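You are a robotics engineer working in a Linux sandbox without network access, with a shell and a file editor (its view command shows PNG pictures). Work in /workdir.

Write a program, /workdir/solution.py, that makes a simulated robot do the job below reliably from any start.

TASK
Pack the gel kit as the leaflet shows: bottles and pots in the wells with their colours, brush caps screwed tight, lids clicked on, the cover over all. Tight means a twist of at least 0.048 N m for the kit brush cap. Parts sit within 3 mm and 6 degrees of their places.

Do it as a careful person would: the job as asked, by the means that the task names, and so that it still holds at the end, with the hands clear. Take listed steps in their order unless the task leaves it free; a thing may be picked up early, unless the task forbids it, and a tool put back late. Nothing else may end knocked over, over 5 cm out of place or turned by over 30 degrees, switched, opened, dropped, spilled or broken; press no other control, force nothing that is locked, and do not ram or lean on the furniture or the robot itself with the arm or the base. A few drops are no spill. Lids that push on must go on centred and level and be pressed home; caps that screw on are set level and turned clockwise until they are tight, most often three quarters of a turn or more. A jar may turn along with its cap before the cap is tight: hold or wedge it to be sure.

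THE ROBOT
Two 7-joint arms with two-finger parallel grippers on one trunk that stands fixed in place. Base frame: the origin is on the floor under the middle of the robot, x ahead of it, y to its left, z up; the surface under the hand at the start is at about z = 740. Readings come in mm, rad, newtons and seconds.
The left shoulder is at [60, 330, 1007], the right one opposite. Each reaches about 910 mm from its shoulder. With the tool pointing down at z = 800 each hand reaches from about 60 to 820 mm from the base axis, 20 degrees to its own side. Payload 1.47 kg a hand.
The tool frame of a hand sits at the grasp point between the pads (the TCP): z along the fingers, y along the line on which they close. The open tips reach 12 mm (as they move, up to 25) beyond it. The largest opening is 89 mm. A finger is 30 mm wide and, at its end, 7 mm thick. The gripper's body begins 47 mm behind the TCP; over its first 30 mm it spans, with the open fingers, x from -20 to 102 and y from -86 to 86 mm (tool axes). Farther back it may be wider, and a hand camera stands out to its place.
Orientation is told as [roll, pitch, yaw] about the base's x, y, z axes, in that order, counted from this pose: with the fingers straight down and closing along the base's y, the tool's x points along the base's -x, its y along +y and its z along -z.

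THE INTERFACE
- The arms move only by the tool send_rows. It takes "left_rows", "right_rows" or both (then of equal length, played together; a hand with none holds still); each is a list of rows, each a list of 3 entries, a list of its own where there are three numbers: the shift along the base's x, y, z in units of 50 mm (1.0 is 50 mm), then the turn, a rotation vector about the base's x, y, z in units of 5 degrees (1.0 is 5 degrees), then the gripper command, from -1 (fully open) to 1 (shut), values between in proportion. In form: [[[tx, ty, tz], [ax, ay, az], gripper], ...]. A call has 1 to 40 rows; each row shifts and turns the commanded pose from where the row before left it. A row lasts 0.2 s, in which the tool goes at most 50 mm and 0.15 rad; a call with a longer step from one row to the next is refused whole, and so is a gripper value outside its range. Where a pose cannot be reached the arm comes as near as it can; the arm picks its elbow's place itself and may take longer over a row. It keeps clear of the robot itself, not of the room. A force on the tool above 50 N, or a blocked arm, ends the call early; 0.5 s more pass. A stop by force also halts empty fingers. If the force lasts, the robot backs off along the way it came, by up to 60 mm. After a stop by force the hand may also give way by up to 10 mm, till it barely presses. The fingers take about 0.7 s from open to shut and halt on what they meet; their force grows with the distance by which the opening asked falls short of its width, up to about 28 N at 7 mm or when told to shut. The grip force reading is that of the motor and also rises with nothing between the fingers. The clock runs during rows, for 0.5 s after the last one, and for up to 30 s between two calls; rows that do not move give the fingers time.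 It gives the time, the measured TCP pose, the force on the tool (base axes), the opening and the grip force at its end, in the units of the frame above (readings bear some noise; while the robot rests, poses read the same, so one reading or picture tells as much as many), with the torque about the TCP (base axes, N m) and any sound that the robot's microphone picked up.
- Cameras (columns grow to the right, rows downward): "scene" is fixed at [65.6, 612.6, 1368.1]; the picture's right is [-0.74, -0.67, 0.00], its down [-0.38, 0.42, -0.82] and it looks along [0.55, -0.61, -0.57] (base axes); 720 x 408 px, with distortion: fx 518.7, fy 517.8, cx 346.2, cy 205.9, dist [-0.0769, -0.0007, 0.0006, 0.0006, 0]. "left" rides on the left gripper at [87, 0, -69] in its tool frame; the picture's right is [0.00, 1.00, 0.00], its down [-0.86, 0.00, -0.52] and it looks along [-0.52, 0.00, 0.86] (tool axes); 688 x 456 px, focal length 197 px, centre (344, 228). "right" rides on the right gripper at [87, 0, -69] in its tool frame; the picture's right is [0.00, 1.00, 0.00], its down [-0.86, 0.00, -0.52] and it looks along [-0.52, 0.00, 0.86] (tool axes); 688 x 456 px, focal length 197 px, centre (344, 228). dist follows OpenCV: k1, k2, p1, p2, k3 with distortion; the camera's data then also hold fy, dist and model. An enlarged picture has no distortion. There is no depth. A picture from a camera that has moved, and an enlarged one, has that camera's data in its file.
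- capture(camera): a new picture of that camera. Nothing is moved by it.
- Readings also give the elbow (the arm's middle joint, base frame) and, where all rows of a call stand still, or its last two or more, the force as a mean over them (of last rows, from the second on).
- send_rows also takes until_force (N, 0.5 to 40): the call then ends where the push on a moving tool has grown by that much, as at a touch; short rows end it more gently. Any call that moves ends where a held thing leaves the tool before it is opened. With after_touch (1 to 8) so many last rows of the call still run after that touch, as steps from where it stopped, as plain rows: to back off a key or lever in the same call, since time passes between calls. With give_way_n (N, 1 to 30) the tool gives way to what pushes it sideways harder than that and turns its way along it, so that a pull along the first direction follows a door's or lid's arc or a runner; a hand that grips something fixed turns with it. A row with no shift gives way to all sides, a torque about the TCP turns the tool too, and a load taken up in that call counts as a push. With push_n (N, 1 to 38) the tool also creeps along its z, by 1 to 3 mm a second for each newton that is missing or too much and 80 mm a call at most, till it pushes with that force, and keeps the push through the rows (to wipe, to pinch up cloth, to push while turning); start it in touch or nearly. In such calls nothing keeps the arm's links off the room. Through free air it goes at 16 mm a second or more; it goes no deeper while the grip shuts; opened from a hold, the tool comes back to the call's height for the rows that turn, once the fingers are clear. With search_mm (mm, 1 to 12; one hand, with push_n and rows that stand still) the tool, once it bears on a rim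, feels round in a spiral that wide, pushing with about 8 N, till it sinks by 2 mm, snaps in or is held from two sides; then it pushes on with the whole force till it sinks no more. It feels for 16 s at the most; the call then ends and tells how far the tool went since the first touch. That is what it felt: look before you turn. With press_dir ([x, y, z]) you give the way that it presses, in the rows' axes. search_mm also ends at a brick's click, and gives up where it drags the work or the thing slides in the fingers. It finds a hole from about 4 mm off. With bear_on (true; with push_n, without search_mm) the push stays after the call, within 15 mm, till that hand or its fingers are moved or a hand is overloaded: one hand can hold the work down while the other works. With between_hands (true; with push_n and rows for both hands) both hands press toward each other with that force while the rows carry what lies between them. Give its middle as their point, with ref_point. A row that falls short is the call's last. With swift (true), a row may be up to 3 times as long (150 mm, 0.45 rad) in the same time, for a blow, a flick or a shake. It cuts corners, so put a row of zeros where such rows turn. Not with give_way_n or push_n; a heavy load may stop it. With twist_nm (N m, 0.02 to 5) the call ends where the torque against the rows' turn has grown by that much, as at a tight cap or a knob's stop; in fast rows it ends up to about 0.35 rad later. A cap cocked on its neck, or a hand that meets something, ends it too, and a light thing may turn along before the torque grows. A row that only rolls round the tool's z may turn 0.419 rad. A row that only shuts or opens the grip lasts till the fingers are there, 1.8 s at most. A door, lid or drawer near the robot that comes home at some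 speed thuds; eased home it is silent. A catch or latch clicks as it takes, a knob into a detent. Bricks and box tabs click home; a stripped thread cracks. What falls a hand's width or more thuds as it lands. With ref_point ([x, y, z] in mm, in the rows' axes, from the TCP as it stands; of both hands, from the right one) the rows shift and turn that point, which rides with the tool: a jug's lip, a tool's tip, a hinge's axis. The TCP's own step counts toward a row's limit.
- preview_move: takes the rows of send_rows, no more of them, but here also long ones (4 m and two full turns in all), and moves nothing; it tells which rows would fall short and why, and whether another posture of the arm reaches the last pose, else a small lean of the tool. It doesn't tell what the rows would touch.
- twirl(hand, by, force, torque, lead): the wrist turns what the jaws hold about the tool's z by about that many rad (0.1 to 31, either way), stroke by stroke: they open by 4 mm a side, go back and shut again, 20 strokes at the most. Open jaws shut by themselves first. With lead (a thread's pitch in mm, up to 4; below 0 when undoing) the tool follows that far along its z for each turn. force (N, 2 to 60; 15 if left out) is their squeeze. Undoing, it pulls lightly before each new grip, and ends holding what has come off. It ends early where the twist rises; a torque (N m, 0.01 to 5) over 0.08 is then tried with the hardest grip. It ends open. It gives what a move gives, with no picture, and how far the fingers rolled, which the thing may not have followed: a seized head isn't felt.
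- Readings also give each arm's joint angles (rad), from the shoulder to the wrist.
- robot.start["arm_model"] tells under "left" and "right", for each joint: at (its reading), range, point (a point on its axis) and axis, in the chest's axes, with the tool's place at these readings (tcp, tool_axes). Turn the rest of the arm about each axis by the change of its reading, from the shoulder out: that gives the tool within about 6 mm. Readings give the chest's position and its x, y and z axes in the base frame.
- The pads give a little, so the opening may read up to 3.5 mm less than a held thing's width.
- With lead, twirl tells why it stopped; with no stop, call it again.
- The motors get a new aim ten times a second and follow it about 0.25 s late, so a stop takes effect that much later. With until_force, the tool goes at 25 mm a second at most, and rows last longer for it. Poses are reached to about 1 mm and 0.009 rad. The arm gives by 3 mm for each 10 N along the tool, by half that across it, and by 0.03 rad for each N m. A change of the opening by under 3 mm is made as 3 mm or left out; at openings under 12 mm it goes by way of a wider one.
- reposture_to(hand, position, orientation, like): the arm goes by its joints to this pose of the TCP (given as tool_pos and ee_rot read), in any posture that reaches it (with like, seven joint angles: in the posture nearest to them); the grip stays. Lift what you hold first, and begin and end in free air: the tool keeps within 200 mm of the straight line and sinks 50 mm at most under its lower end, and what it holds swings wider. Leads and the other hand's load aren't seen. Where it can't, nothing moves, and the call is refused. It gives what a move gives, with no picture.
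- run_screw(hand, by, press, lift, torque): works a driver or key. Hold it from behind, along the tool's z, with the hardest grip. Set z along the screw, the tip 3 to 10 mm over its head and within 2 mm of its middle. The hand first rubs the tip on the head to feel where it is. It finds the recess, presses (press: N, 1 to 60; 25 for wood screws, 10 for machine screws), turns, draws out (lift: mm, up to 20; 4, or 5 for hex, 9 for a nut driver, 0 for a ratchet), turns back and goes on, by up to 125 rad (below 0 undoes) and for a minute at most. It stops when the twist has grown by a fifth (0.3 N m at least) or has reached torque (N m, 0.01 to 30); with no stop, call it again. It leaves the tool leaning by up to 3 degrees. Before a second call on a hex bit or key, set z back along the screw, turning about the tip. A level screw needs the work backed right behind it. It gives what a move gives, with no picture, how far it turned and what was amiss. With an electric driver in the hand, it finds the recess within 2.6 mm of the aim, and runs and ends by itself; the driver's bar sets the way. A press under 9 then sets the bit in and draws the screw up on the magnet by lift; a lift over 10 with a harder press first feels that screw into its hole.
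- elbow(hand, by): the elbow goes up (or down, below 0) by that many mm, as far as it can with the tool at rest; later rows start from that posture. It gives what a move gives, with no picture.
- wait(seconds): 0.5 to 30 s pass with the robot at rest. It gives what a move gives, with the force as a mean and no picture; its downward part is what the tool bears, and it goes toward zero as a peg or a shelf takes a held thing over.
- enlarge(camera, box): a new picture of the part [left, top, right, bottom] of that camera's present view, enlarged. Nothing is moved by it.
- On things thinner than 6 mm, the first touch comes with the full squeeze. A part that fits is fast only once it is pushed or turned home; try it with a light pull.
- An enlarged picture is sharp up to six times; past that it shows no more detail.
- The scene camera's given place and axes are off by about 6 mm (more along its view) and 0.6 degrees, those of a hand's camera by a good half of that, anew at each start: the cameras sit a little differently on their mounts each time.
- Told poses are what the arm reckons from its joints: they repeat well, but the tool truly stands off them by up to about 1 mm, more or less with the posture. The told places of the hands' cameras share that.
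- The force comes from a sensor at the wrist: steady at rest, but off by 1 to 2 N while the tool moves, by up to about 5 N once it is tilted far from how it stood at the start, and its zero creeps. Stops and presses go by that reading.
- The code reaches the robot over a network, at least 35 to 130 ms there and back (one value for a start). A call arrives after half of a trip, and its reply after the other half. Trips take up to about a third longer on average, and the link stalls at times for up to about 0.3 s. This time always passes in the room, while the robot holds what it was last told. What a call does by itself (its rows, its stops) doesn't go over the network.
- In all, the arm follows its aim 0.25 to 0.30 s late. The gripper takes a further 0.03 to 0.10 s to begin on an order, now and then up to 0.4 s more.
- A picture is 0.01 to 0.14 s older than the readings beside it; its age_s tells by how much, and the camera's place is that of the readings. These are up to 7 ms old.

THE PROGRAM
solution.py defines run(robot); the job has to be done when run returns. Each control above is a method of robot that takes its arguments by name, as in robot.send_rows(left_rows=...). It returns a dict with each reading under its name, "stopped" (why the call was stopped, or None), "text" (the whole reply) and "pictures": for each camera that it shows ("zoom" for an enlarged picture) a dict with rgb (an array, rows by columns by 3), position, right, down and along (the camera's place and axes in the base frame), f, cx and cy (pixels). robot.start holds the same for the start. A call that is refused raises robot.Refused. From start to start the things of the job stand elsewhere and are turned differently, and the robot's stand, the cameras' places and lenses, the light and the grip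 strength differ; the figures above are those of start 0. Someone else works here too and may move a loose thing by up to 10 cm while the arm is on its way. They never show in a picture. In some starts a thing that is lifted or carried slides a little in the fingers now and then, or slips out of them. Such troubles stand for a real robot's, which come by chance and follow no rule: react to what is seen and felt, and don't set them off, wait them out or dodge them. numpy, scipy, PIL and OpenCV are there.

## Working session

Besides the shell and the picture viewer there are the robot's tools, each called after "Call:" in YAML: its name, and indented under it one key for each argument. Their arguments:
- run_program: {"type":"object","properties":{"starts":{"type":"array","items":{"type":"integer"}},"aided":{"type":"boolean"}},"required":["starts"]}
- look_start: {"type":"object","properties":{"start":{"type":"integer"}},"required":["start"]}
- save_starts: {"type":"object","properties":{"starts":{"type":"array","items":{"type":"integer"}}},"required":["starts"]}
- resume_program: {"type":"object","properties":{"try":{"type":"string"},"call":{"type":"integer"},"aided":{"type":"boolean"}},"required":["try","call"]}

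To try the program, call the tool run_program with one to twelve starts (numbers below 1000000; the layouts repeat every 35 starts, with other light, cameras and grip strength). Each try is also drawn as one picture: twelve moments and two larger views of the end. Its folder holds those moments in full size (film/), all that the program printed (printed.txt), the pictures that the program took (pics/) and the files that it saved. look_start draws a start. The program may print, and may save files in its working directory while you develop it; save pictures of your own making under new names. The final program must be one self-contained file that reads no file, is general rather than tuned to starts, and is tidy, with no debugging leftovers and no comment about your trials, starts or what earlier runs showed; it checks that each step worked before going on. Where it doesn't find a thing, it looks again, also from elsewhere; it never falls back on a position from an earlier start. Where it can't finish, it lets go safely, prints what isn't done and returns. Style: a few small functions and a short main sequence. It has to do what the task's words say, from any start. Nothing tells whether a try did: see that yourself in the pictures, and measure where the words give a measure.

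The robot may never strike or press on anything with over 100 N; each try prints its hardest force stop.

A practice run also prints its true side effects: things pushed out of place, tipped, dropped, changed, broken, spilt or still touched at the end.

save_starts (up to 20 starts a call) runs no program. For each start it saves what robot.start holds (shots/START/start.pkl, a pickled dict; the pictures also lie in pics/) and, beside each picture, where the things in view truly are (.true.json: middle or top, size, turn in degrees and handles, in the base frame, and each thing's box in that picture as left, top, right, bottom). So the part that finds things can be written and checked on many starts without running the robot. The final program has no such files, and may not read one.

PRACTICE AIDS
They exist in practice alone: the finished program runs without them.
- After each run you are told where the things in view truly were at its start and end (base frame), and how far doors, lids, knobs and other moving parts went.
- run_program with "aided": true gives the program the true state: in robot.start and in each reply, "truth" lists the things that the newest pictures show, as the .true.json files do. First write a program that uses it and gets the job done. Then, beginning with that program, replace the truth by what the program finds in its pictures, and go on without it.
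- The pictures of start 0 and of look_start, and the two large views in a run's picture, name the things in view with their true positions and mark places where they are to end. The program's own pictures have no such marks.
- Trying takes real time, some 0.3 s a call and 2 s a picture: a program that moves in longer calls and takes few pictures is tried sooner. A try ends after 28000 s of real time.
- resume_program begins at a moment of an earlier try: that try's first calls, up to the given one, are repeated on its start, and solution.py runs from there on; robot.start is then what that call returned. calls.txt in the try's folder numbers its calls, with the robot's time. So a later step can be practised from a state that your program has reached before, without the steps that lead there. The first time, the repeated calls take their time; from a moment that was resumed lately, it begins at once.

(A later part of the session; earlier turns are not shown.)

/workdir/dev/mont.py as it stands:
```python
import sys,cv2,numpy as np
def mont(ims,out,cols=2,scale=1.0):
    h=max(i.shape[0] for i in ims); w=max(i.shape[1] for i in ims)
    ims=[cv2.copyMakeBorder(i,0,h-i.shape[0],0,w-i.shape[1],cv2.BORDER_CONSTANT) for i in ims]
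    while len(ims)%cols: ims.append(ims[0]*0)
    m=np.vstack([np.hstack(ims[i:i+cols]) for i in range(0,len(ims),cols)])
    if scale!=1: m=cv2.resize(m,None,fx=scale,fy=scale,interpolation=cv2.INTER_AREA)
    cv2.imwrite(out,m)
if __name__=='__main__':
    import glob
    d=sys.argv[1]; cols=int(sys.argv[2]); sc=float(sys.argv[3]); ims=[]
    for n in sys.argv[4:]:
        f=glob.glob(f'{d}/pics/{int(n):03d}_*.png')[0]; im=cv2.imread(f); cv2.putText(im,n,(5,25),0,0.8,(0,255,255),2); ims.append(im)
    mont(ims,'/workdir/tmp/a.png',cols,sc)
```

View /workdir/tmp/a.png

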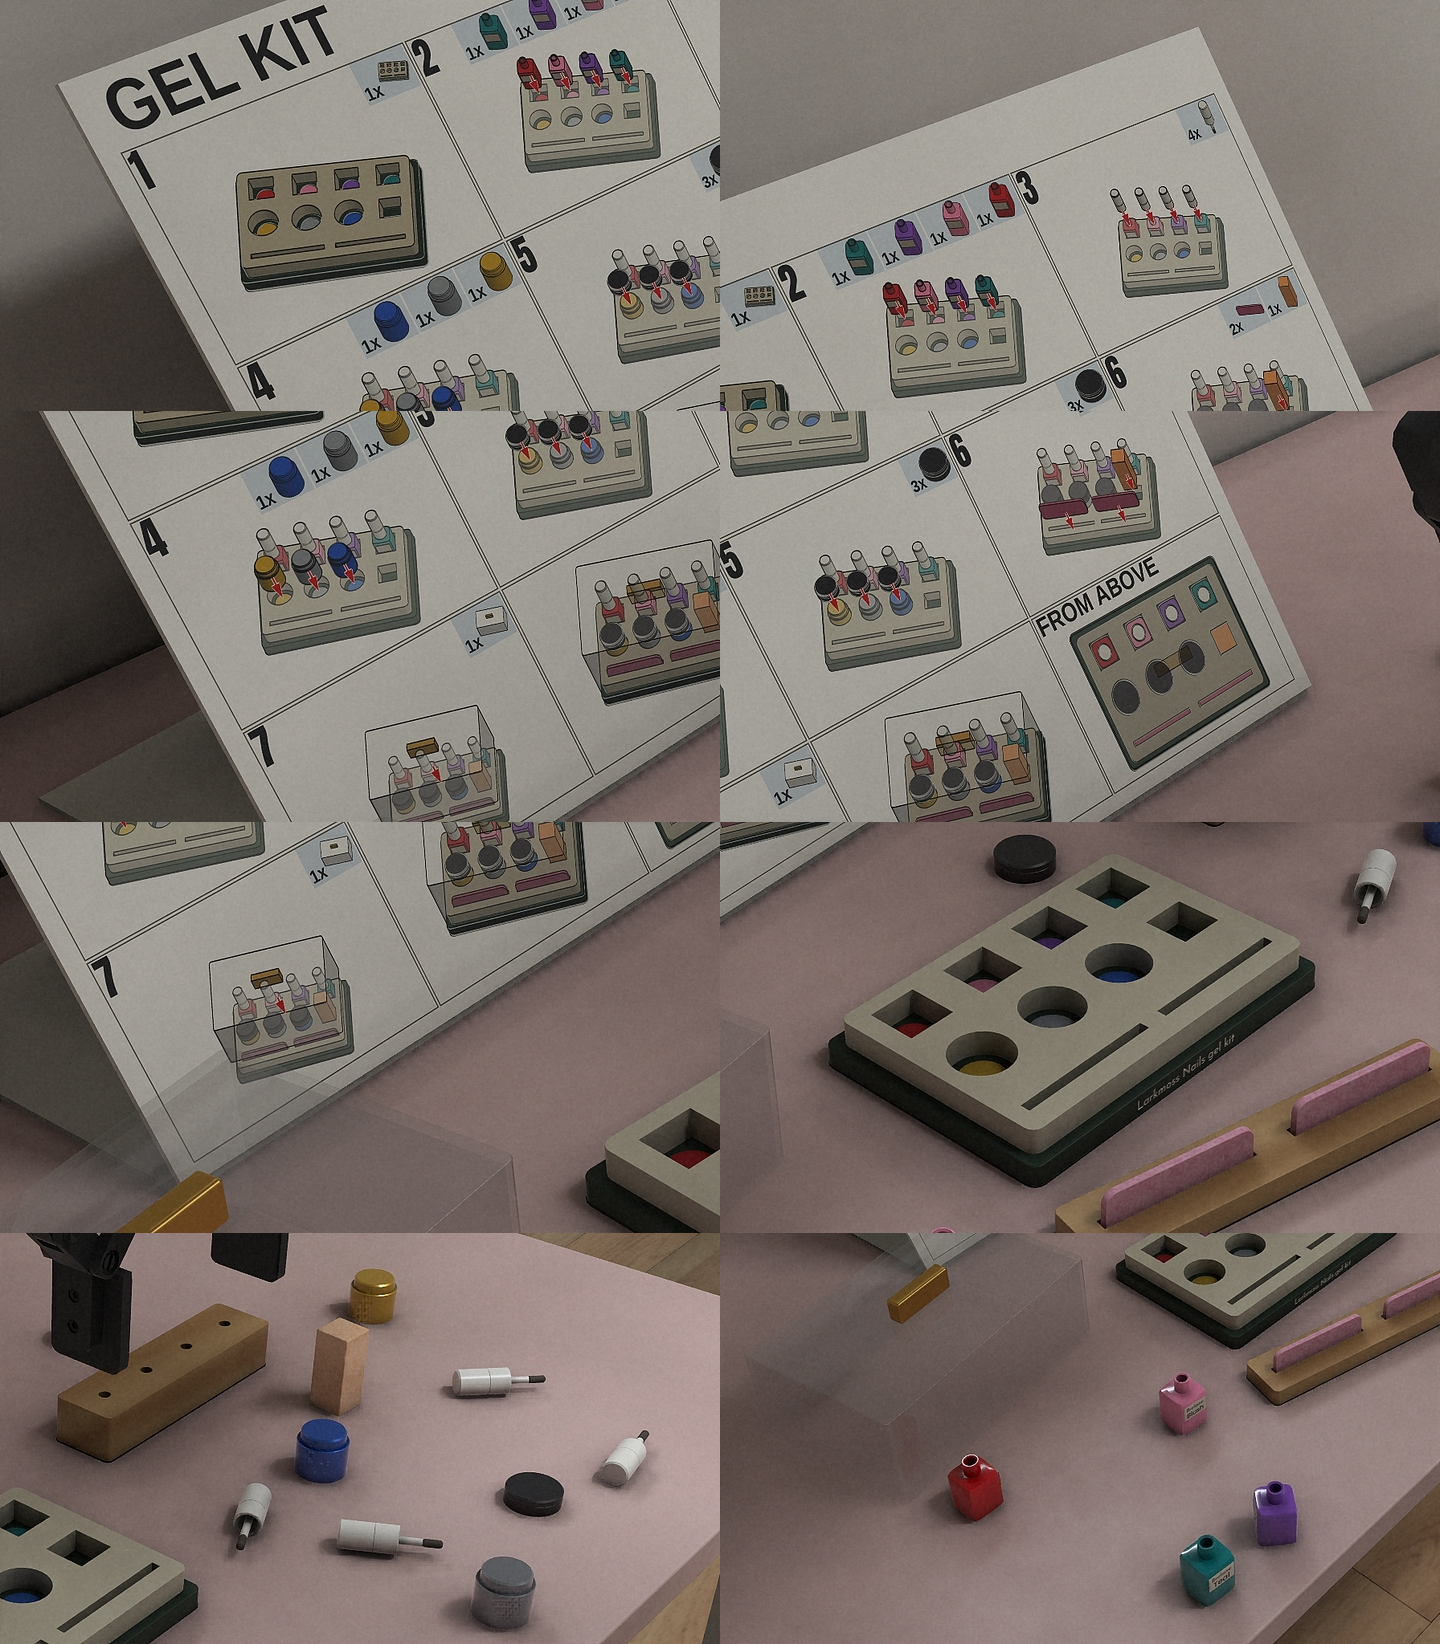

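```bash
cd /workdir; cat > dev/lib0.py <<'EOF'
import numpy as np, pickle, time
from scipy.spatial.transform import Rotation as Rot
R0=np.diag([-1.,1,-1])
def rv(v): return Rot.from_rotvec(v).as_matrix()
D=np.pi/180
def ori(e): return Rot.from_euler('xyz',np.array(e)*D).as_matrix()@R0
class Arm:
    def __init__(s,robot,side):
        s.r=robot; s.side=side; s.g=-1; s.S=np.array([60,330 if side=='left' else -330,1007.]); s.read(robot.start)
    def az(s,p): return np.arctan2(p[1]-s.S[1],p[0]-s.S[0])/D
    def read(s,r):
        s.last=r
        s.p=np.array(r[s.side+'_tool_pos']); s.e=np.array(r[s.side+'_ee_rot'])/D; s.R=ori(s.e)
        s.q=np.array(r[s.side+'_joint angles']); s.gap=r[s.side+'_finger_gap']; s.F=np.array(r[s.side+'_force']); s.T=np.array(r[s.side+'_torque'])
        want=s.az(s.p)+180+s.q[6]/D*(1 if s.side=='left' else -1)
        s.e[2]+=360*np.round((want-s.e[2])/360)
        return r
    def rows(s,ways,step=45,rstep=8):
        p,e=s.p,s.e; out=[]
        for p2,e2 in ways:
            p2=np.array(p2,float); e2=np.array(e2,float)
            n=max(1,int(np.ceil(max(np.linalg.norm(p2-p)/step,np.linalg.norm(e2-e)/rstep))))
            for i in range(n):
                w=Rot.from_matrix(ori(e+(e2-e)*(i+1)/n)@ori(e+(e2-e)*i/n).T).as_rotvec()
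                out+=[[((p2-p)/n/50).tolist(),(w/(5*D)).tolist(),s.g]]
            p,e=p2,e2
        return out
    def send(s,rows,**k):
        for i in range(0,len(rows),40):
            r=s.read(s.r.send_rows(**{s.side+'_rows':rows[i:i+40]},**k))
            if r['stopped']: print('STOP',r['stopped']); break
        return r
    def go(s,p,e=None,step=45,via=(),**k):
        e=s.e.copy() if e is None else e
        r=s.send(s.rows(list(via)+[(p,e)],step),**k)
        print(s.side[0],'go',np.round(p,1),np.round(e),'err',np.round(s.p-p,1),np.round(s.e-e,1),'F',s.F,'q',np.round(s.q,2),'t',r['clock'],extra(r))
        return r
    def grip(s,g):
        s.g=g; r=s.send([[[0,0,0],[0,0,0],g]]); print(s.side,'grip',g,'gap',s.gap,r[s.side+'_grip_force'],'F',s.F,'p',s.p,extra(r)); return r
    def show(s,tag,r):
        s.read(r); print(s.side[0],tag,s.p,np.round(s.e,1),'F',s.F,'T',s.T,'gap',s.gap,'q',np.round(s.q,2),'t',r['clock'],extra(r)); return r
KNOWN=('tool_pos','ee_rot','_force','mean force','_torque','finger_gap','joint angles','_elbow','chest ','clock','joints allow')
def extra(r): return [l for l in r['text'].split('\n') if not any(k in l.split(':')[0] for k in KNOWN)]
SHOTS=[]
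def shot(robot,cam,box=None,tag=''):
    r=robot.capture(camera=cam) if box is None else robot.enlarge(camera=cam,box=[int(b) for b in box])
    c=dict(list(r['pictures'].values())[0]); c['cam']=cam; c['tag']=tag; c['truth']=r.get('truth')
    SHOTS.append(c); return c,r
def dump(): pickle.dump(SHOTS,open('shots.pkl','wb'))
def proj(c,P):
    d=np.asarray(P,float)-c['position']; z=d@c['along']
    return np.stack([d@c['right']/z*c['f']+c['cx'],d@c['down']/z*c['f']+c['cy']],-1)
def hand_cam(a):
    return dict(position=a.p+a.R@[86.6,0,-70],right=a.R@[0,1,0],down=a.R@[-.8563,0,-.5165],along=a.R@[-.5165,0,.8563],f=197.4,cx=344,cy=228)
def zoom(a,P,half,tag=''):
    c=hand_cam(a); u=proj(c,P); d=(np.array(P)-c['position'])@c['along']; h=half*197.4/d
    u=np.clip(u,[20,20],[668,436])
    k,r=shot(a.r,a.side,[max(0,u[0]-1.5*h),max(0,u[1]-h),min(688,u[0]+1.5*h),min(456,u[1]+h)],tag)
    k['p']=a.p.copy(); k['R']=a.R.copy(); k['gap']=a.gap
    return k
def view(a,target,yaw,pitch,dist,half,tag,pre=None):
    e=[0,pitch,yaw]; R=ori(e)
    cam=np.array(target)-dist*(R@[-.5165,0,.8563])
    p=cam-R@[86.6,0,-70]
    a.go(p,e,via=pre or ())
    k=zoom(a,target,half,tag); print('  shot',len(SHOTS)-1,tag,k['f'])
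EOF
cat > dev/e1.py <<'EOF'
def run(robot):
  try:
    L=Arm(robot,'left'); Rr=Arm(robot,'right')
    T=np.array([618,-10,765.])
    Rr.go([450,-330,1000],[0,0,90])
    Rr.show('elbow',robot.elbow(hand='right',by=100))
    view(L,T,0,0,240,80,'tray')
    view(L,T,60,0,240,100,'tray')
    view(L,T,150,31,240,100,'tray')
    view(L,T,180,31,200,75,'tray')
    view(L,T,180,0,220,80,'tray')
    view(L,T,270,0,220,100,'tray')
    L.go([450,250,1000],[0,0,180])
    view(Rr,T,90,0,240,100,'tray')
    view(Rr,T,180,31,200,75,'tray')
    view(Rr,T,180,0,220,80,'tray')
    view(Rr,T,270,0,220,100,'tray')
    C=[700,-295,770]
    view(Rr,C,270,10,230,100,'rest')
    view(Rr,C,180,31,200,70,'rest')
    view(Rr,C,20,-15,230,70,'rest')
    view(Rr,[512,-217,749],120,-10,180,30,'cap')
    view(Rr,[512,-217,749],210,0,170,30,'cap')
    view(Rr,[434,-205,755],200,-25,190,28,'pot')
    view(Rr,[470,-330,745],200,-25,200,35,'lid')
    view(Rr,[495,22,755],167,31,200,80,'rack')
    view(Rr,[495,22,755],167,-10,200,80,'rack')
    view(Rr,[629,-339,768],130,-10,200,40,'block')
    Rr.go([450,-330,1000],[0,0,180])
    view(L,[424,244,760],150,-20,220,45,'bottles')
    view(L,[539,182,760],10,-20,190,28,'bottle')
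    L.go([500,250,1000],[0,0,10])
    view(L,[705,276,832],11,0,240,110,'cover')
    view(L,[705,276,840],11,-10,170,30,'knob')
    view(L,[705,276,840],101,-10,170,30,'knob')
    view(L,[705,276,800],101,-10,280,120,'cover')
    L.go([500,250,1000],[0,0,101])
    Rr.go([500,50,1000],[0,-45,270])
    for g in [-1,-.5,0,.4,.7,1]:
        L.grip(g); k,_=shot(robot,'left',[220,220,468,385],'fing'); k['gap']=L.gap;k['p']=L.p.copy(); k['R']=L.R.copy()
        k=zoom(Rr,L.p+[0,0,30],80,'side'); k['gap']=L.gap; k['lp']=L.p.copy(); k['lR']=L.R.copy()
  finally:
    dump()
EOF
cat > dev/mshots.py <<'EOF'
import sys,pickle,cv2,glob
sys.path.insert(0,'/workdir/dev')
from mont import mont
d=sorted(glob.glob('/workdir/runs/%s*'%sys.argv[1]))[-1]; S=pickle.load(open(d+'/shots.pkl','rb')); ims=[]
for n in sys.argv[4:]:
    im=S[int(n)]['rgb'][:,:,::-1].copy(); cv2.putText(im,n+' '+S[int(n)]['tag'],(5,25),0,0.8,(0,255,255),2); ims.append(im)
mont(ims,'/workdir/tmp/a.png',int(sys.argv[2]),float(sys.argv[3]))
EOF
cat dev/lib0.py dev/e1.py > solution.py
```

```text
(no output)
```

Call:
run_program:
  starts: [0]
  aided: true

```text
start 0: the program crashed; ended at 85 s after 62 calls; force stops 0; side effects: none; picture: runs/005_start0/film.png
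truly, at the start (base frame, mm): red kit bottle middle [585.0, 329.0, 760.0], turned 0.0 degrees; pink kit bottle middle [539.0, 182.0, 760.0], turned -94.0 degrees; purple kit bottle middle [424.0, 214.0, 760.0], turned 140.0 degrees; teal kit bottle middle [426.0, 274.0, 760.0], turned -95.0 degrees; gold glitter pot middle [680.0, -462.0, 755.0], turned -138.0 degrees; silver glitter pot middle [434.0, -205.0, 755.0], turned 15.0 degrees; blue glitter pot middle [591.0, -265.0, 755.0], turned -81.0 degrees; buffing block middle [629.0, -339.0, 768.0], turned 86.0 degrees; mini emery board middle [506.0, 73.0, 757.0], turned -103.0 degrees; mini emery board middle [483.0, -29.0, 757.0], turned -103.0 degrees; clear kit cover middle [705.0, 276.0, 786.0], turned 101.0 degrees; kit brush cap middle [453.0, -394.0, 748.0], turned -172.0 degrees; kit brush cap middle [512.0, -217.0, 749.0], turned 120.0 degrees; kit brush cap middle [558.0, -423.0, 749.0], turned -44.0 degrees; kit brush cap middle [584.0, -179.0, 749.0], turned -155.0 degrees; pot lid middle [745.0, -85.0, 745.0], turned 34.0 degrees
truly, at the end (base frame, mm): red kit bottle middle [585.0, 329.0, 760.0], turned 0.0 degrees; pink kit bottle middle [539.0, 182.0, 760.0], turned -94.0 degrees; purple kit bottle middle [424.0, 214.0, 760.0], turned 140.0 degrees; teal kit bottle middle [426.0, 274.0, 760.0], turned -95.0 degrees; gold glitter pot middle [680.0, -462.0, 755.0], turned -138.0 degrees; silver glitter pot middle [434.0, -205.0, 755.0], turned 15.0 degrees; blue glitter pot middle [591.0, -265.0, 755.0], turned -81.0 degrees; buffing block middle [629.0, -339.0, 768.0], turned 86.0 degrees; mini emery board middle [506.0, 73.0, 757.0], turned -103.0 degrees; mini emery board middle [483.0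, -29.0, 757.0], turned -103.0 degrees; clear kit cover middle [705.0, 276.0, 786.0], turned 101.0 degrees; kit brush cap middle [453.0, -394.0, 748.0], turned -172.0 degrees; kit brush cap middle [512.0, -217.0, 749.0], turned 120.0 degrees; kit brush cap middle [558.0, -423.0, 749.0], turned -44.0 degrees; kit brush cap middle [584.0, -179.0, 749.0], turned -155.0 degrees; pot lid middle [745.0, -85.0, 745.0], turned 34.0 degrees
5  2.5  -0.42  0.32 -2.22] t 68.5 []
  shot 21 bottle 1551.6
l go [ 500  250 1000] [ 0  0 10] err [ 0.1 -0.2  0.5] [-0.2 -0.1 -0.2] F [-0.2  0.   0.4] q [ 1.23 -0.18 -0.99  2.05 -0.16  1.2  -2.66] t 70.1 []
l go [668.3 268.9 967.5] [ 0  0 11] err [0.7 0.1 0.2] [0.4 0.5 0.1] F [-0.2 -0.1  0.7] q [ 0.59  0.61 -0.7   1.34  0.38  1.35 -3.06] t 71.6 []
  shot 22 cover 497.2
l go [691.  273.3 914.2] [  0 -10  11] err [-0.6  0.7 -0.3] [0.  0.1 0.2] F [0.4 0.  0. ] q [ 0.62  0.56 -0.65  1.59  0.36  0.94 -3.06] t 72.8 []
  shot 23 knob 1285.6
l go [707.7 262.  914.2] [  0 -10 101] err [ 0.1 -0.3 -0.7] [-0.2 -0.3  0. ] F [ 0.3 -0.3 -0.1] q [ 0.64  0.93 -0.89  1.09  0.5   1.41 -1.48] t 76.0 []
  shot 24 knob 1285.6
l go [721.5 191.  957.1] [  0 -10 101] err [-0.4 -0.2  0.5] [-0.1 -0.1 -0.2] F [-0.2  0.1 -0.7] q [ 0.4   1.14 -0.76  0.38  0.51  1.77 -1.27] t 77.4 []
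  shot 25 cover 532.5
l go [ 500  250 1000] [  0   0 101] err [-0.1  0.3  0.2] [0.2 0.1 0.2] F [0.3 0.2 0.4] q [ 1.22 -0.17 -0.98  2.05 -0.15  1.2  -1.08] t 80.1 []
r go [ 500   50 1000] [  0 -45 270] err [ -6.1 -42.1  -2. ] [ 0.   4.9 -9.7] F [ 0.6  0.6 -0.2] q [-2.13 -1.12  2.31  0.39  0.19  2.24 -0.92] t 83.4 ['right hand out of reach, approached as far as the arm can: row 12 (row 12: the arm is stretched; short by 13.0 mm and 0.052 rad)']
left grip -1 gap 88.7 0.1 F [-0.1  0.1  0. ] p [ 499.6  250.7 1000. ] []
Traceback (most recent call last):
  File "solution.py", line 107, in run
    k=zoom(Rr,L.p+[0,0,30],80,'side'); k['gap']=L.gap; k['lp']=L.p.copy(); k['lR']=L.R.copy()
  File "solution.py", line 58, in zoom
    k,r=shot(a.r,a.side,[max(0,u[0]-1.5*h),max(0,u[1]-h),min(688,u[0]+1.5*h),min(456,u[1]+h)],tag)
        ~~~~^^^^^^^^^^^^^^^^^^^^^^^^^^^^^^^^^^^^^^^^^^^^^^^^^^^^^^^^^^^^^^^^^^^^^^^^^^^^^^^^^^^^^^
  File "solution.py", line 46, in shot
    r=robot.capture(camera=cam) if box is None else robot.enlarge(camera=cam,box=[int(b) for b in box])
                                                    ~~~~~~~~~~~~~^^^^^^^^^^^^^^^^^^^^^^^^^^^^^^^^^^^^^^
Refused: the box must be [left, top, right, bottom]
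```

```bash
cd /workdir; d=$(ls -d runs/* | tail -1); echo $d; cut -c1-250 $d/printed.txt | grep -v shot
```

```text
runs/005_start0
r go [ 450 -330 1000] [ 0  0 90] err [-0.5  0.4 -0.1] [-0.1 -0.1 -0.1] F [-0.1  0.1  0.1] q [-0.89 -0.42  0.78  2.23  0.31  1.23  1.3 ] t 3.1 []
r elbow [ 449.9 -329.7  999.8] [-0.1 -0.1 89.9] F [ 0.2 -0.2 -0.1] T [0.04 0.03 0.  ] gap 88.7 q [-0.73 -0.37  0.64  2.24  0.23  1.21  1.37] t 4.2 ['right hand out of reach, approached as far as the arm can: row 1']
l go [580.6 -10.  900.5] [0 0 0] err [-0.  -0.1  0.6] [0.  0.1 0. ] F [-0.3 -0.2  0.7] q [ 0.52  0.58  0.08  1.44 -0.05  1.13 -2.54] t 5.9 []
l go [599.3 -42.4 900.5] [ 0  0 60] err [ 0.1  0.9 -1.6] [ 0.3  0.  -0.1] F [0.1 0.1 0.4] q [ 0.68  0.72 -0.11  1.21  0.08  1.22 -1.53] t 8.3 []
l go [585.3   8.9 900.4] [  0  31 150] err [-0.8  0.4  0.2] [-0.3  0.1  0.1] F [-0.3 -0.1  0.2] q [ 0.94  0.31 -0.38  2.1   0.3   0.21 -0.19] t 11.5 []
l go [580.2 -10.  860.4] [  0  31 180] err [ 0.9  0.1 -0.1] [0.3 0.1 0.4] F [-0.2 -0.2  0.3] q [ 1.44  0.61 -0.85  2.    0.24  0.3   0.57] t 13.1 []
l go [645.  -10.  883.4] [  0   0 180] err [-0.8 -1.1  0.5] [-0.1 -0.1 -0.2] F [ 0.  -0.2  0.1] q [ 0.81  0.89 -0.52  1.05  0.42  1.3   0.34] t 14.7 []
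l go [618.   17.  883.4] [  0   0 270] err [-0.4 -0.3 -0.2] [ 0.2 -0.4 -0.1] F [-0.2  0.3  0. ] q [ 1.04  0.82 -0.81  1.34  0.6   1.23  1.77] t 18.0 []
l go [ 450  250 1000] [  0   0 180] err [-0.4  0.2  0.3] [-0.2  0.2 -0.1] F [0.  0.  0.1] q [ 1.23 -0.44 -0.88  2.21 -0.36  1.25  0.51] t 21.2 []
r go [618.  -47.4 900.5] [ 0  0 90] err [-0.7  1.  -0.9] [0. 0. 0.] F [-0.4  0.6 -0.4] q [-0.05  0.72  0.75  1.4  -0.5   1.22  2.32] t 23.6 []
r go [580.2 -10.  860.4] [  0  31 180] err [ 0.4 -1.2  0.5] [ 0.4 -0.   0.3] F [ 0.9 -0.9  0.3] q [-0.14  0.55  0.84  1.96 -1.26  0.69  1.51] t 27.0 []
r go [645.  -10.  883.4] [  0   0 180] err [-0.   0.1 -0.1] [0.  0.  0.1] F [-0.1  0.2 -0.1] q [ 0.02  0.97  0.9   1.12 -0.72  1.36  0.82] t 28.6 []
r go [618.   17.  883.4] [  0   0 270] err [ 0.2 -0.2  0.2] [-0.2  0.1 -0.1] F [0.  0.5 0.1] q [-0.04  1.04  1.12  1.18 -0.9   1.42 -0.61] t 31.8 []
r go [ 700.  -285.3  900.6] [  0  10 270] err [0.2 0.1 0.2] [-0.1  0.1 -0. ] F [-0.7  0.2 -0.2] q [-0.69  1.06  1.25  1.28 -0.82  1.37 -1.13] t 34.0 []
r go [ 662.2 -295.   865.4] [  0  31 180] err [-0.2 -1.  -0.3] [ 0.3 -0.   0.1] F [ 0.9 -1.2  0.9] q [-0.77  0.5   0.82  2.07 -1.13  0.34  0.9 ] t 37.4 []
r go [ 639.9 -316.9  884.3] [  0 -15  20] err [-0.8 -0.2 -0.6] [ 0.1 -0.2 -0.3] F [ 0.  -0.8 -0.3] q [-0.58  0.36  0.61  1.99 -0.19  0.61  2.92] t 42.4 []
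r go [ 522.4 -235.1  830.7] [  0 -10 120] err [-0.6  0.6 -0.2] [-0.2  0.   0.1] F [-0.6  0.1 -0.1] q [-0.86  0.47  1.05  2.15 -0.32  0.84  1.43] t 45.8 []
r go [ 513.  -216.4  824.6] [  0   0 210] err [ 1.   0.4 -0.7] [ 0.  0. -0.] F [0.1 0.5 0.2] q [-0.94  0.61  1.25  2.18 -0.76  0.9   0.26] t 48.9 []
r go [ 480.6 -188.   834.1] [  0 -25 200] err [-0.1 -0.9  0.4] [ 0.3  0.3 -0.2] F [-0.5  0.6 -0.3] q [-0.56  0.74  1.08  1.83 -0.56  1.45  0.41] t 50.6 []
r go [ 524.4 -310.2  829.7] [  0 -25 200] err [-0.2  0.5 -0.2] [-0.3 -0.3  0.2] F [-0.9  0.8 -0.2] q [-0.71  0.77  1.02  1.73 -0.65  1.51  0.18] t 52.0 []
r go [458.1  30.5 850.4] [  0  31 167] err [ 0.4 -0.3  0.1] [-0.1 -0.1 -0.1] F [ 1.2 -0.8  0.2] q [ 0.04  0.42  0.9   2.11 -1.18  0.88  1.94] t 54.6 []
r go [528.2  14.3 851.8] [  0 -10 167] err [-1.4  1.6 -0.2] [ 0.  -0.1  0.2] F [-1.4  0.7 -0.1] q [-0.13  0.86  1.01  1.53 -0.59  1.24  1.18] t 56.7 []
r go [ 650.9 -365.1  864.8] [  0 -10 130] err [ 1.2 -0.6 -0. ] [ 0.  -0.  -0.1] F [-0.6  0.8  0. ] q [-0.72  0.81  0.88  1.45 -0.48  1.26  1.07] t 59.3 []
r go [ 450 -330 1000] [  0   0 180] err [0.6 0.6 0.9] [ 0.2  0.2 -0.1] F [-0.2  0.3  0. ] q [-1.98  0.56  2.18  2.22 -0.48  1.3   0.42] t 62.3 []
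l go [481.1 211.1 862. ] [  0 -20 150] err [-0.2 -0.4 -0.8] [0.  0.  0.2] F [-0.7  0.3 -0.1] q [ 1.22  0.49 -1.02  1.95  0.31  1.28 -0.48] t 64.1 []
l go [497.1 174.6 843.2] [  0 -20  10] err [ 0.2 -0.1  0.1] [-0.1 -0.2 -0.1] F [-0.2  0.  -0.2] q [ 1.22  0.06 -0.85  2.5  -0.42  0.32 -2.22] t 68.5 []
l go [ 500  250 1000] [ 0  0 10] err [ 0.1 -0.2  0.5] [-0.2 -0.1 -0.2] F [-0.2  0.   0.4] q [ 1.23 -0.18 -0.99  2.05 -0.16  1.2  -2.66] t 70.1 []
l go [668.3 268.9 967.5] [ 0  0 11] err [0.7 0.1 0.2] [0.4 0.5 0.1] F [-0.2 -0.1  0.7] q [ 0.59  0.61 -0.7   1.34  0.38  1.35 -3.06] t 71.6 []
l go [691.  273.3 914.2] [  0 -10  11] err [-0.6  0.7 -0.3] [0.  0.1 0.2] F [0.4 0.  0. ] q [ 0.62  0.56 -0.65  1.59  0.36  0.94 -3.06] t 72.8 []
l go [707.7 262.  914.2] [  0 -10 101] err [ 0.1 -0.3 -0.7] [-0.2 -0.3  0. ] F [ 0.3 -0.3 -0.1] q [ 0.64  0.93 -0.89  1.09  0.5   1.41 -1.48] t 76.0 []
l go [721.5 191.  957.1] [  0 -10 101] err [-0.4 -0.2  0.5] [-0.1 -0.1 -0.2] F [-0.2  0.1 -0.7] q [ 0.4   1.14 -0.76  0.38  0.51  1.77 -1.27] t 77.4 []
l go [ 500  250 1000] [  0   0 101] err [-0.1  0.3  0.2] [0.2 0.1 0.2] F [0.3 0.2 0.4] q [ 1.22 -0.17 -0.98  2.05 -0.15  1.2  -1.08] t 80.1 []
r go [ 500   50 1000] [  0 -45 270] err [ -6.1 -42.1  -2. ] [ 0.   4.9 -9.7] F [ 0.6  0.6 -0.2] q [-2.13 -1.12  2.31  0.39  0.19  2.24 -0.92] t 83.4 ['right hand out of reach, approached as far as the arm can: row 12 (row 12: the arm is stretched; sh
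left grip -1 gap 88.7 0.1 F [-0.1  0.1  0. ] p [ 499.6  250.7 1000. ] []
Traceback (most recent call last):
  File "solution.py", line 107, in run
    k=zoom(Rr,L.p+[0,0,30],80,'side'); k['gap']=L.gap; k['lp']=L.p.copy(); k['lR']=L.R.copy()
  File "solution.py", line 58, in zoom
    r=robot.capture(camera=cam) if box is None else robot.enlarge(camera=cam,box=[int(b) for b in box])
                                                    ~~~~~~~~~~~~~^^^^^^^^^^^^^^^^^^^^^^^^^^^^^^^^^^^^^^
Refused: the box must be [left, top, right, bottom]
```

```bash
cd /workdir; python dev/mshots.py 005 2 1 0 3 4 11 13 14
```

```text
(no output)
```

View /workdir/tmp/a.png

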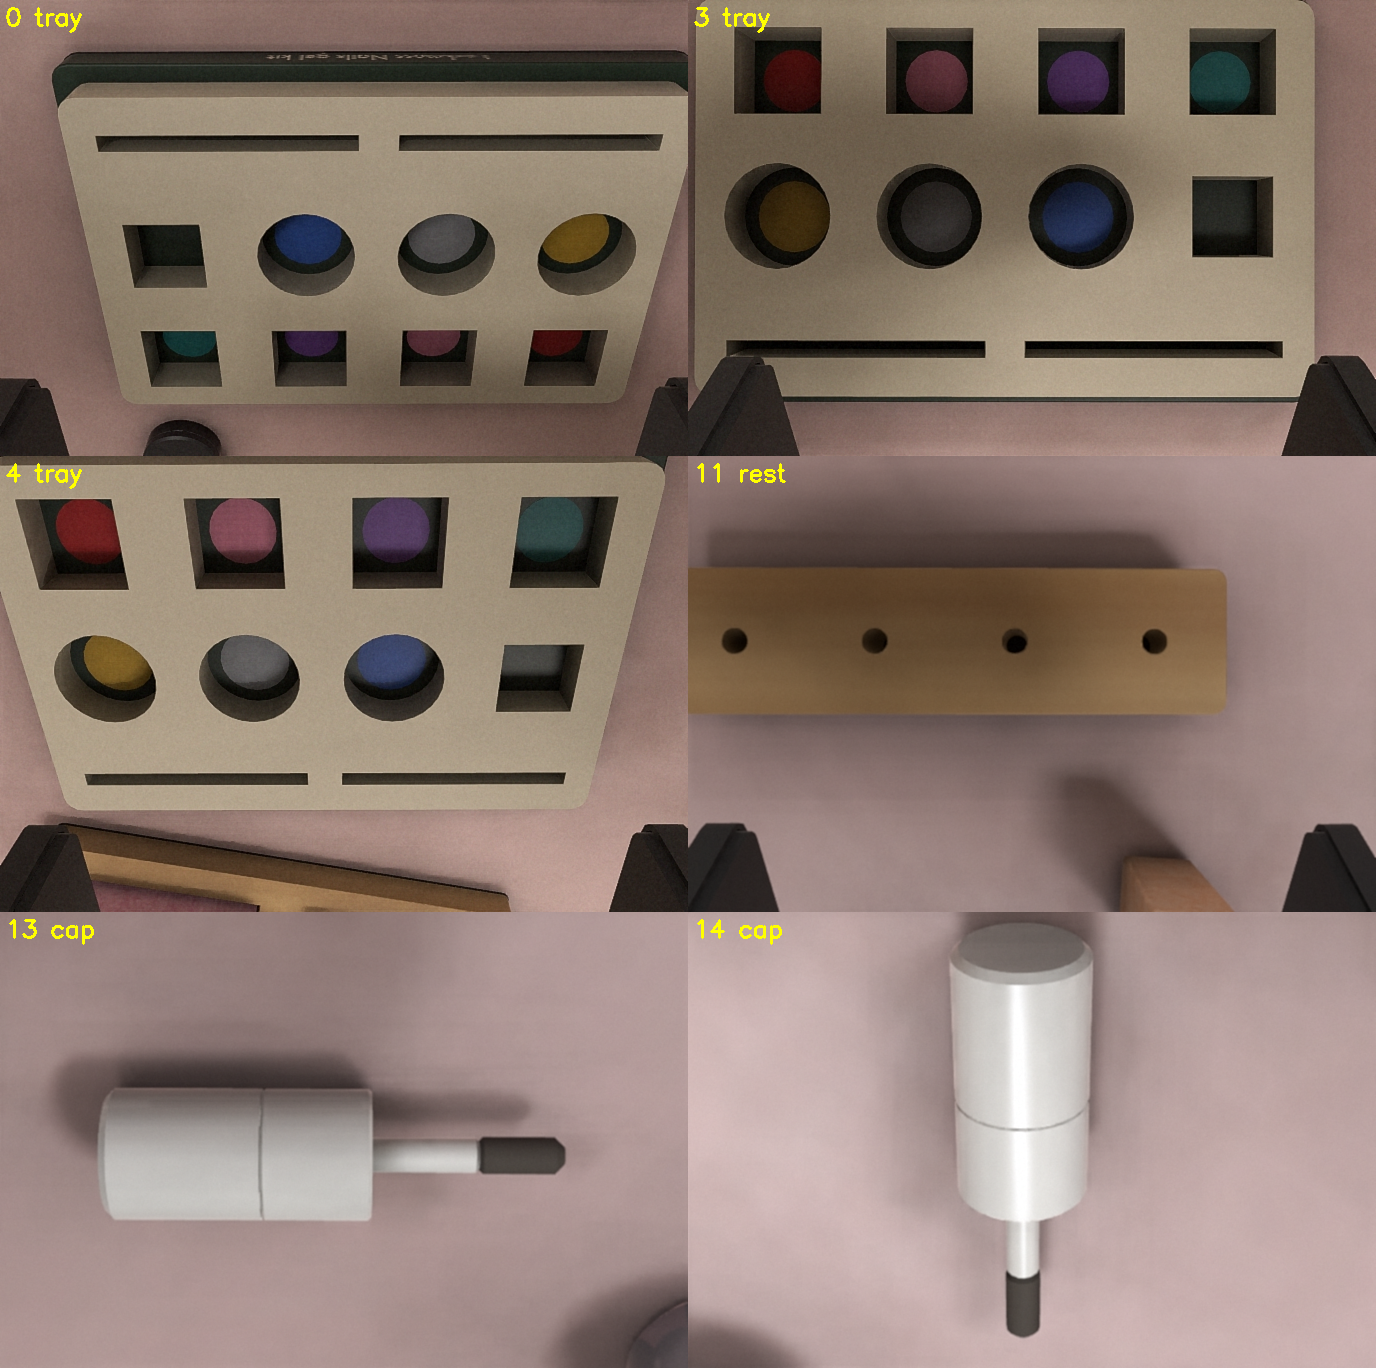

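```bash
cd /workdir; python dev/mshots.py 005 3 0.75 15 16 17 18 19 20 21 22 23 24 25 26
```

```text
(no output)
```

View /workdir/tmp/a.png

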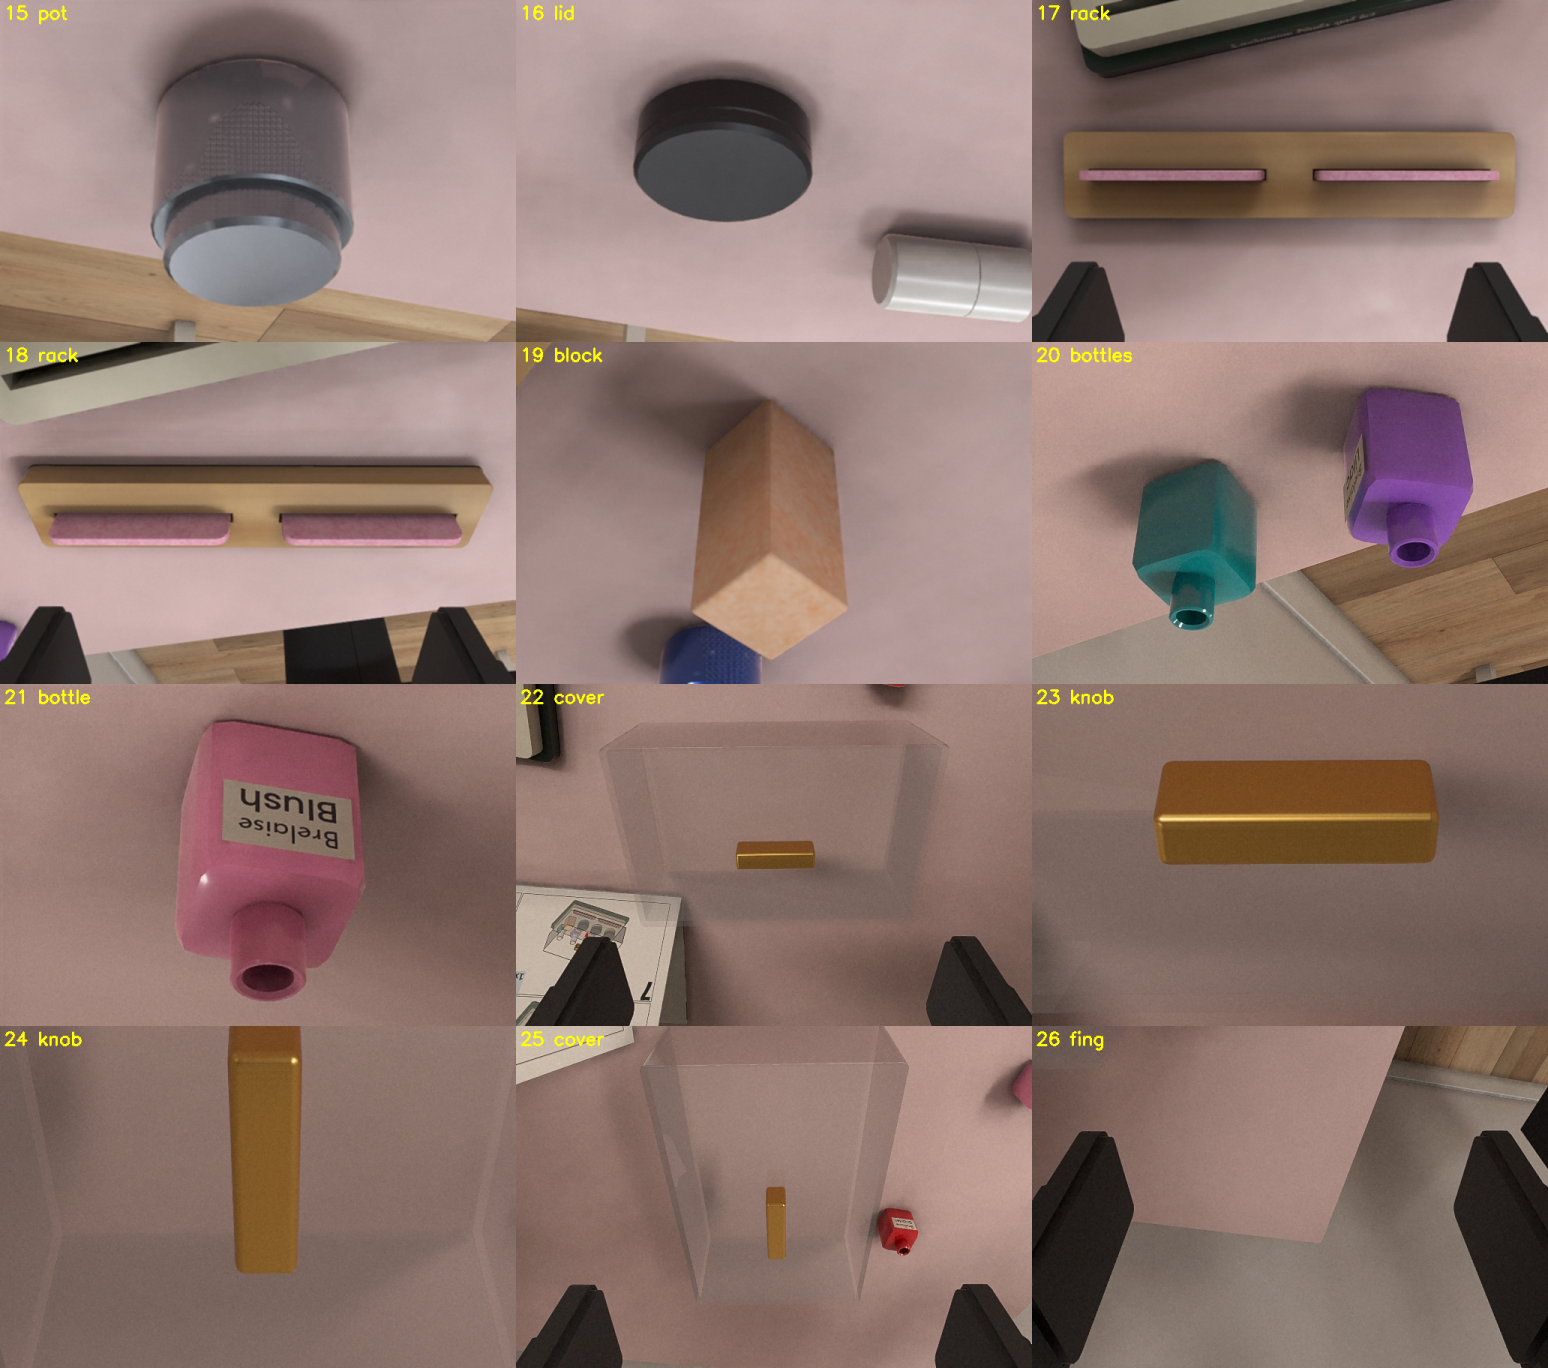

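```bash
cd /workdir; cat > dev/vis0.py <<'EOF'
import numpy as np, cv2, pickle, glob
from scipy.spatial.transform import Rotation as Rot
from scipy.optimize import least_squares
from scipy import ndimage as ndi
np.set_printoptions(linewidth=200,suppress=True,precision=2)
def load(r): return pickle.load(open(sorted(glob.glob('/workdir/runs/%s*'%r))[-1]+'/shots.pkl','rb'))
def campose(c,cal=None):
    A=np.stack([c['right'],c['down'],c['along']],1); u,_,vt=np.linalg.svd(A); A=u@vt; p=c['position']
    if cal is not None:
        p=p+A@cal[:3]; A=A@Rot.from_rotvec(np.radians(cal[3:6])).as_matrix()
    return p,A
def proj(c,P,cal=None):
    p,A=campose(c,cal); d=(P-p)@A
    f=c['f']*(1+cal[6]/100 if cal is not None and len(cal)>6 else 1)
    return d[...,:2]/d[...,2:]*f+[c['cx']-.5,c['cy']-.5]
def rect(cx,cy,a,b,z,n=8,r=0.8):
    P=[];T=[]
    for k,(l,m) in enumerate([(a,b),(b,a),(a,b),(b,a)]):
        t=np.linspace(-m/2+r,m/2-r,n if m>8 else 2); q=np.c_[np.full(len(t),l/2),t]; c,s=np.cos(k*np.pi/2),np.sin(k*np.pi/2)
        P.append(q@[[c,s],[-s,c]]+[cx,cy]); T.append(np.tile([-s,c,0],(len(t),1)))
    P=np.vstack(P); return np.c_[P,np.full(len(P),z)],np.vstack(T)
def circ(cx,cy,d,z,n=32):
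    a=np.arange(n)*2*np.pi/n
    return np.c_[cx+d/2*np.cos(a),cy+d/2*np.sin(a),np.full(n,z)],np.c_[-np.sin(a),np.cos(a),0*a]
def cat(L): return np.vstack([l[0] for l in L]),np.vstack([l[1] for l in L])
def edges(c,u,t,w,sig=1.0):
    if 'im' not in c: c['im']=cv2.GaussianBlur(c['rgb'].astype('f4'),(0,0),0.7)
    n=np.c_[t[:,1],-t[:,0]]; n/=np.linalg.norm(n,axis=1)[:,None]+1e-9
    s=np.arange(-w-2,w+2.01,.5); pr=0
    for o in (-2,0,2):
        q=u[:,None]+s[None,:,None]*n[:,None]+o*np.c_[-n[:,1],n[:,0]][:,None]
        pr=pr+cv2.remap(c['im'],q[...,0].astype('f4'),q[...,1].astype('f4'),cv2.INTER_LINEAR,borderMode=cv2.BORDER_REPLICATE)/3
    g=np.linalg.norm(ndi.gaussian_filter1d(pr,sig*2,axis=1,order=1),axis=2)*2
    gg=g*np.exp(-.5*(s/w)**2); k=gg[:,3:-3].argmax(1)+3; i=np.arange(len(u))
    a,b,d=g[i,k-1],g[i,k],g[i,k+1]; off=np.clip(.5*(a-d)/(a-2*b+d-1e-9),-1,1)
    H,W=c['rgb'].shape[:2]
    ok=(b>2)&(b>=a)&(b>=d)&(u[:,0]>4)&(u[:,0]<W-4)&(u[:,1]>4)&(u[:,1]<H-4)
    return u+n*(s[k]+off*.5)[:,None],n,ok
def fit(views,model,x0,ws=(12,8,5,3,3),prior=None,verbose=True):
    x=np.array(x0,float)
    for w in ws:
        M=[]
        for i,c in enumerate(views):
            u,t=model(x,c); M.append(edges(c,u,t,w))
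        def res(x):
            r=[((model(x,c)[0]-e)*n).sum(1)[ok] for c,(e,n,ok) in zip(views,M)]
            return np.concatenate(r+([prior(x)] if prior else []))
        s=least_squares(res,x,loss='cauchy',f_scale=max(.5,w/5),x_scale='jac',max_nfev=15); x=s.x
    if verbose: print('median res',np.median(abs(s.fun)),len(s.fun))
    return x
def draw(c,u,z=1):
    im=cv2.resize(c['rgb'][:,:,::-1],None,fx=z,fy=z,interpolation=cv2.INTER_CUBIC)
    for p in u:
        if np.all(np.abs(p)<5000): cv2.circle(im,tuple(int(v) for v in ((p+.5)*z-.5)*16),16,(0,255,0),-1,cv2.LINE_AA,4)
    return im
EOF
cat > tmp/t1.py <<'EOF'
import sys; sys.path.insert(0,'/workdir/dev')
from vis0 import *
S=load('005')
# triangulate a few corners by hand
def ray(c,u): p,A=campose(c); d=A@[(u[0]-c['cx'])/c['f'],(u[1]-c['cy'])/c['f'],1]; return p,d/np.linalg.norm(d)
def tri(L):
    A=sum(np.eye(3)-np.outer(d,d) for p,d in L); b=sum((np.eye(3)-np.outer(d,d))@p for p,d in L); return np.linalg.solve(A,b)
print(tri([ray(S[0],(123,225)),ray(S[3],(1273-688,257)),ray(S[4],(571,712-456))]))
print(tri([ray(S[0],(598,385)),ray(S[3],(734-688,27)),ray(S[4],(16,499-456))]))
def onz(c,u,z): p,d=ray(c,u); return p+d*(z-p[2])/d[2]
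for u in [(46,27),(133,113),(502,29),(588,115),(37,216),(142,216),(89,164),(89,268),(504,176),(585,257),(39,341),(297,357),(337,341),(594,358),(627,200),(7,200),(300,397)]:
    print(u,onz(S[3],u,770))
EOF
python tmp/t1.py
```

```text
[610.86 -86.42 771.7 ]
[683.86  86.3  769.93]
(46, 27) [682.53  84.93 770.  ]
(133, 113) [655.15  57.12 770.  ]
(502, 29) [682.43 -60.92 770.  ]
(588, 115) [654.97 -88.61 770.  ]
(37, 216) [622.13  87.71 770.  ]
(142, 216) [622.21  54.18 770.  ]
(89, 164) [638.8   71.14 770.  ]
(89, 268) [605.54  71.08 770.  ]
(504, 176) [635.33 -61.71 770.  ]
(585, 257) [609.42 -87.8  770.  ]
(39, 341) [582.15  87.01 770.  ]
(297, 357) [577.17   4.5  770.  ]
(337, 341) [582.32  -8.3  770.  ]
(594, 358) [577.01 -90.8  770.  ]
(627, 200) [ 627.74 -101.24  770.  ]
(7, 200) [627.22  97.29 770.  ]
(300, 397) [564.35   3.51 770.  ]
```

```bash
cd /workdir; cat > tmp/t2.py <<'EOF'
import sys; sys.path.insert(0,'/workdir/dev')
from vis0 import *
from mont import mont
S=load('005'); V=S[:10]
names='x y yaw z bx pitch bw px pd kw sx sy sl sw kx'.split()
x0=[626,-2,0,770, 43,49,27.6,-4,33.5,26,-46.5,47.5,82.5,5.2,-4]+[0]*14
def tray(x):
    _,_,_,z,bx,pi,bw,px,pd,kw,sx,sy,sl,sw,kx=x[:15]
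    L=[rect(bx,pi*k,bw,bw,z,5) for k in(-1.5,-.5,.5,1.5)]+[circ(px,pi*k,pd,z,20) for k in(-.5,.5,1.5)]+[rect(kx,-1.5*pi,kw,kw,z,5)]+[rect(sx,sy*k,sw,sl,z) for k in(-1,1)]
    P,T=cat(L); R=Rot.from_euler('z',x[2],degrees=True).as_matrix()
    return P@R.T+[x[0],x[1],0],T@R.T
def model(x,c):
    P,T=tray(x); cal=x[15:22] if c['cam']=='left' else x[22:29]
    u=proj(c,P,cal); return u,proj(c,P+T*.1,cal)-u
x=fit(V,model,x0,ws=(14,12,10,8,5,3,3,2),prior=lambda x:np.r_[x[15:]*.05])
print(dict(zip(names,np.round(x,2)))); print(x[15:22],x[22:])
pickle.dump(x,open('tmp/tray0.pkl','wb'))
for c in V:
    cal=x[15:22] if c['cam']=='left' else x[22:29]
    def m(y,c):
        z=x.copy(); z[:4]+=y; return model(z,c)
    print(c['cam'],fit([c],m,np.zeros(4),ws=(3,2,2),verbose=False))
mont([draw(c,model(x,c)[0]) for c in (V[0],V[3],V[5],V[8])],'tmp/a.png',2)
EOF
python tmp/t2.py
```

```text
median res 0.16993001080436038 1257
{'x': np.float64(420.29), 'y': np.float64(1.28), 'yaw': np.float64(-0.62), 'z': np.float64(766.67), 'bx': np.float64(250.2), 'pitch': np.float64(48.13), 'bw': np.float64(27.39), 'px': np.float64(204.12), 'pd': np.float64(33.21), 'kw': np.float64(25.5), 'sx': np.float64(162.02), 'sy': np.float64(47.13), 'sl': np.float64(81.71), 'sw': np.float64(5.3), 'kx': np.float64(204.12)}
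[ 0.28 -0.92  6.01  0.35 -0.31  0.61 -0.26] [ 3.36 -2.47 -2.35 -0.24 -0.01  0.41  2.01]
left [ 0.07  0.03 -0.    0.02]
left [ 0.12  0.11 -0.02 -0.18]
left [-0.05 -0.28  0.04  0.16]
left [-0.   -0.39  0.03  0.03]
left [ 0.02  0.27 -0.05  0.09]
left [-0.1   0.13 -0.02 -0.21]
right [-1.13  2.45 -0.04 -1.5 ]
right [-0.02 -0.04  0.01  0.15]
right [-0.11  0.24 -0.04 -0.27]
right [ 1.46  0.79  0.03 -1.06]
```

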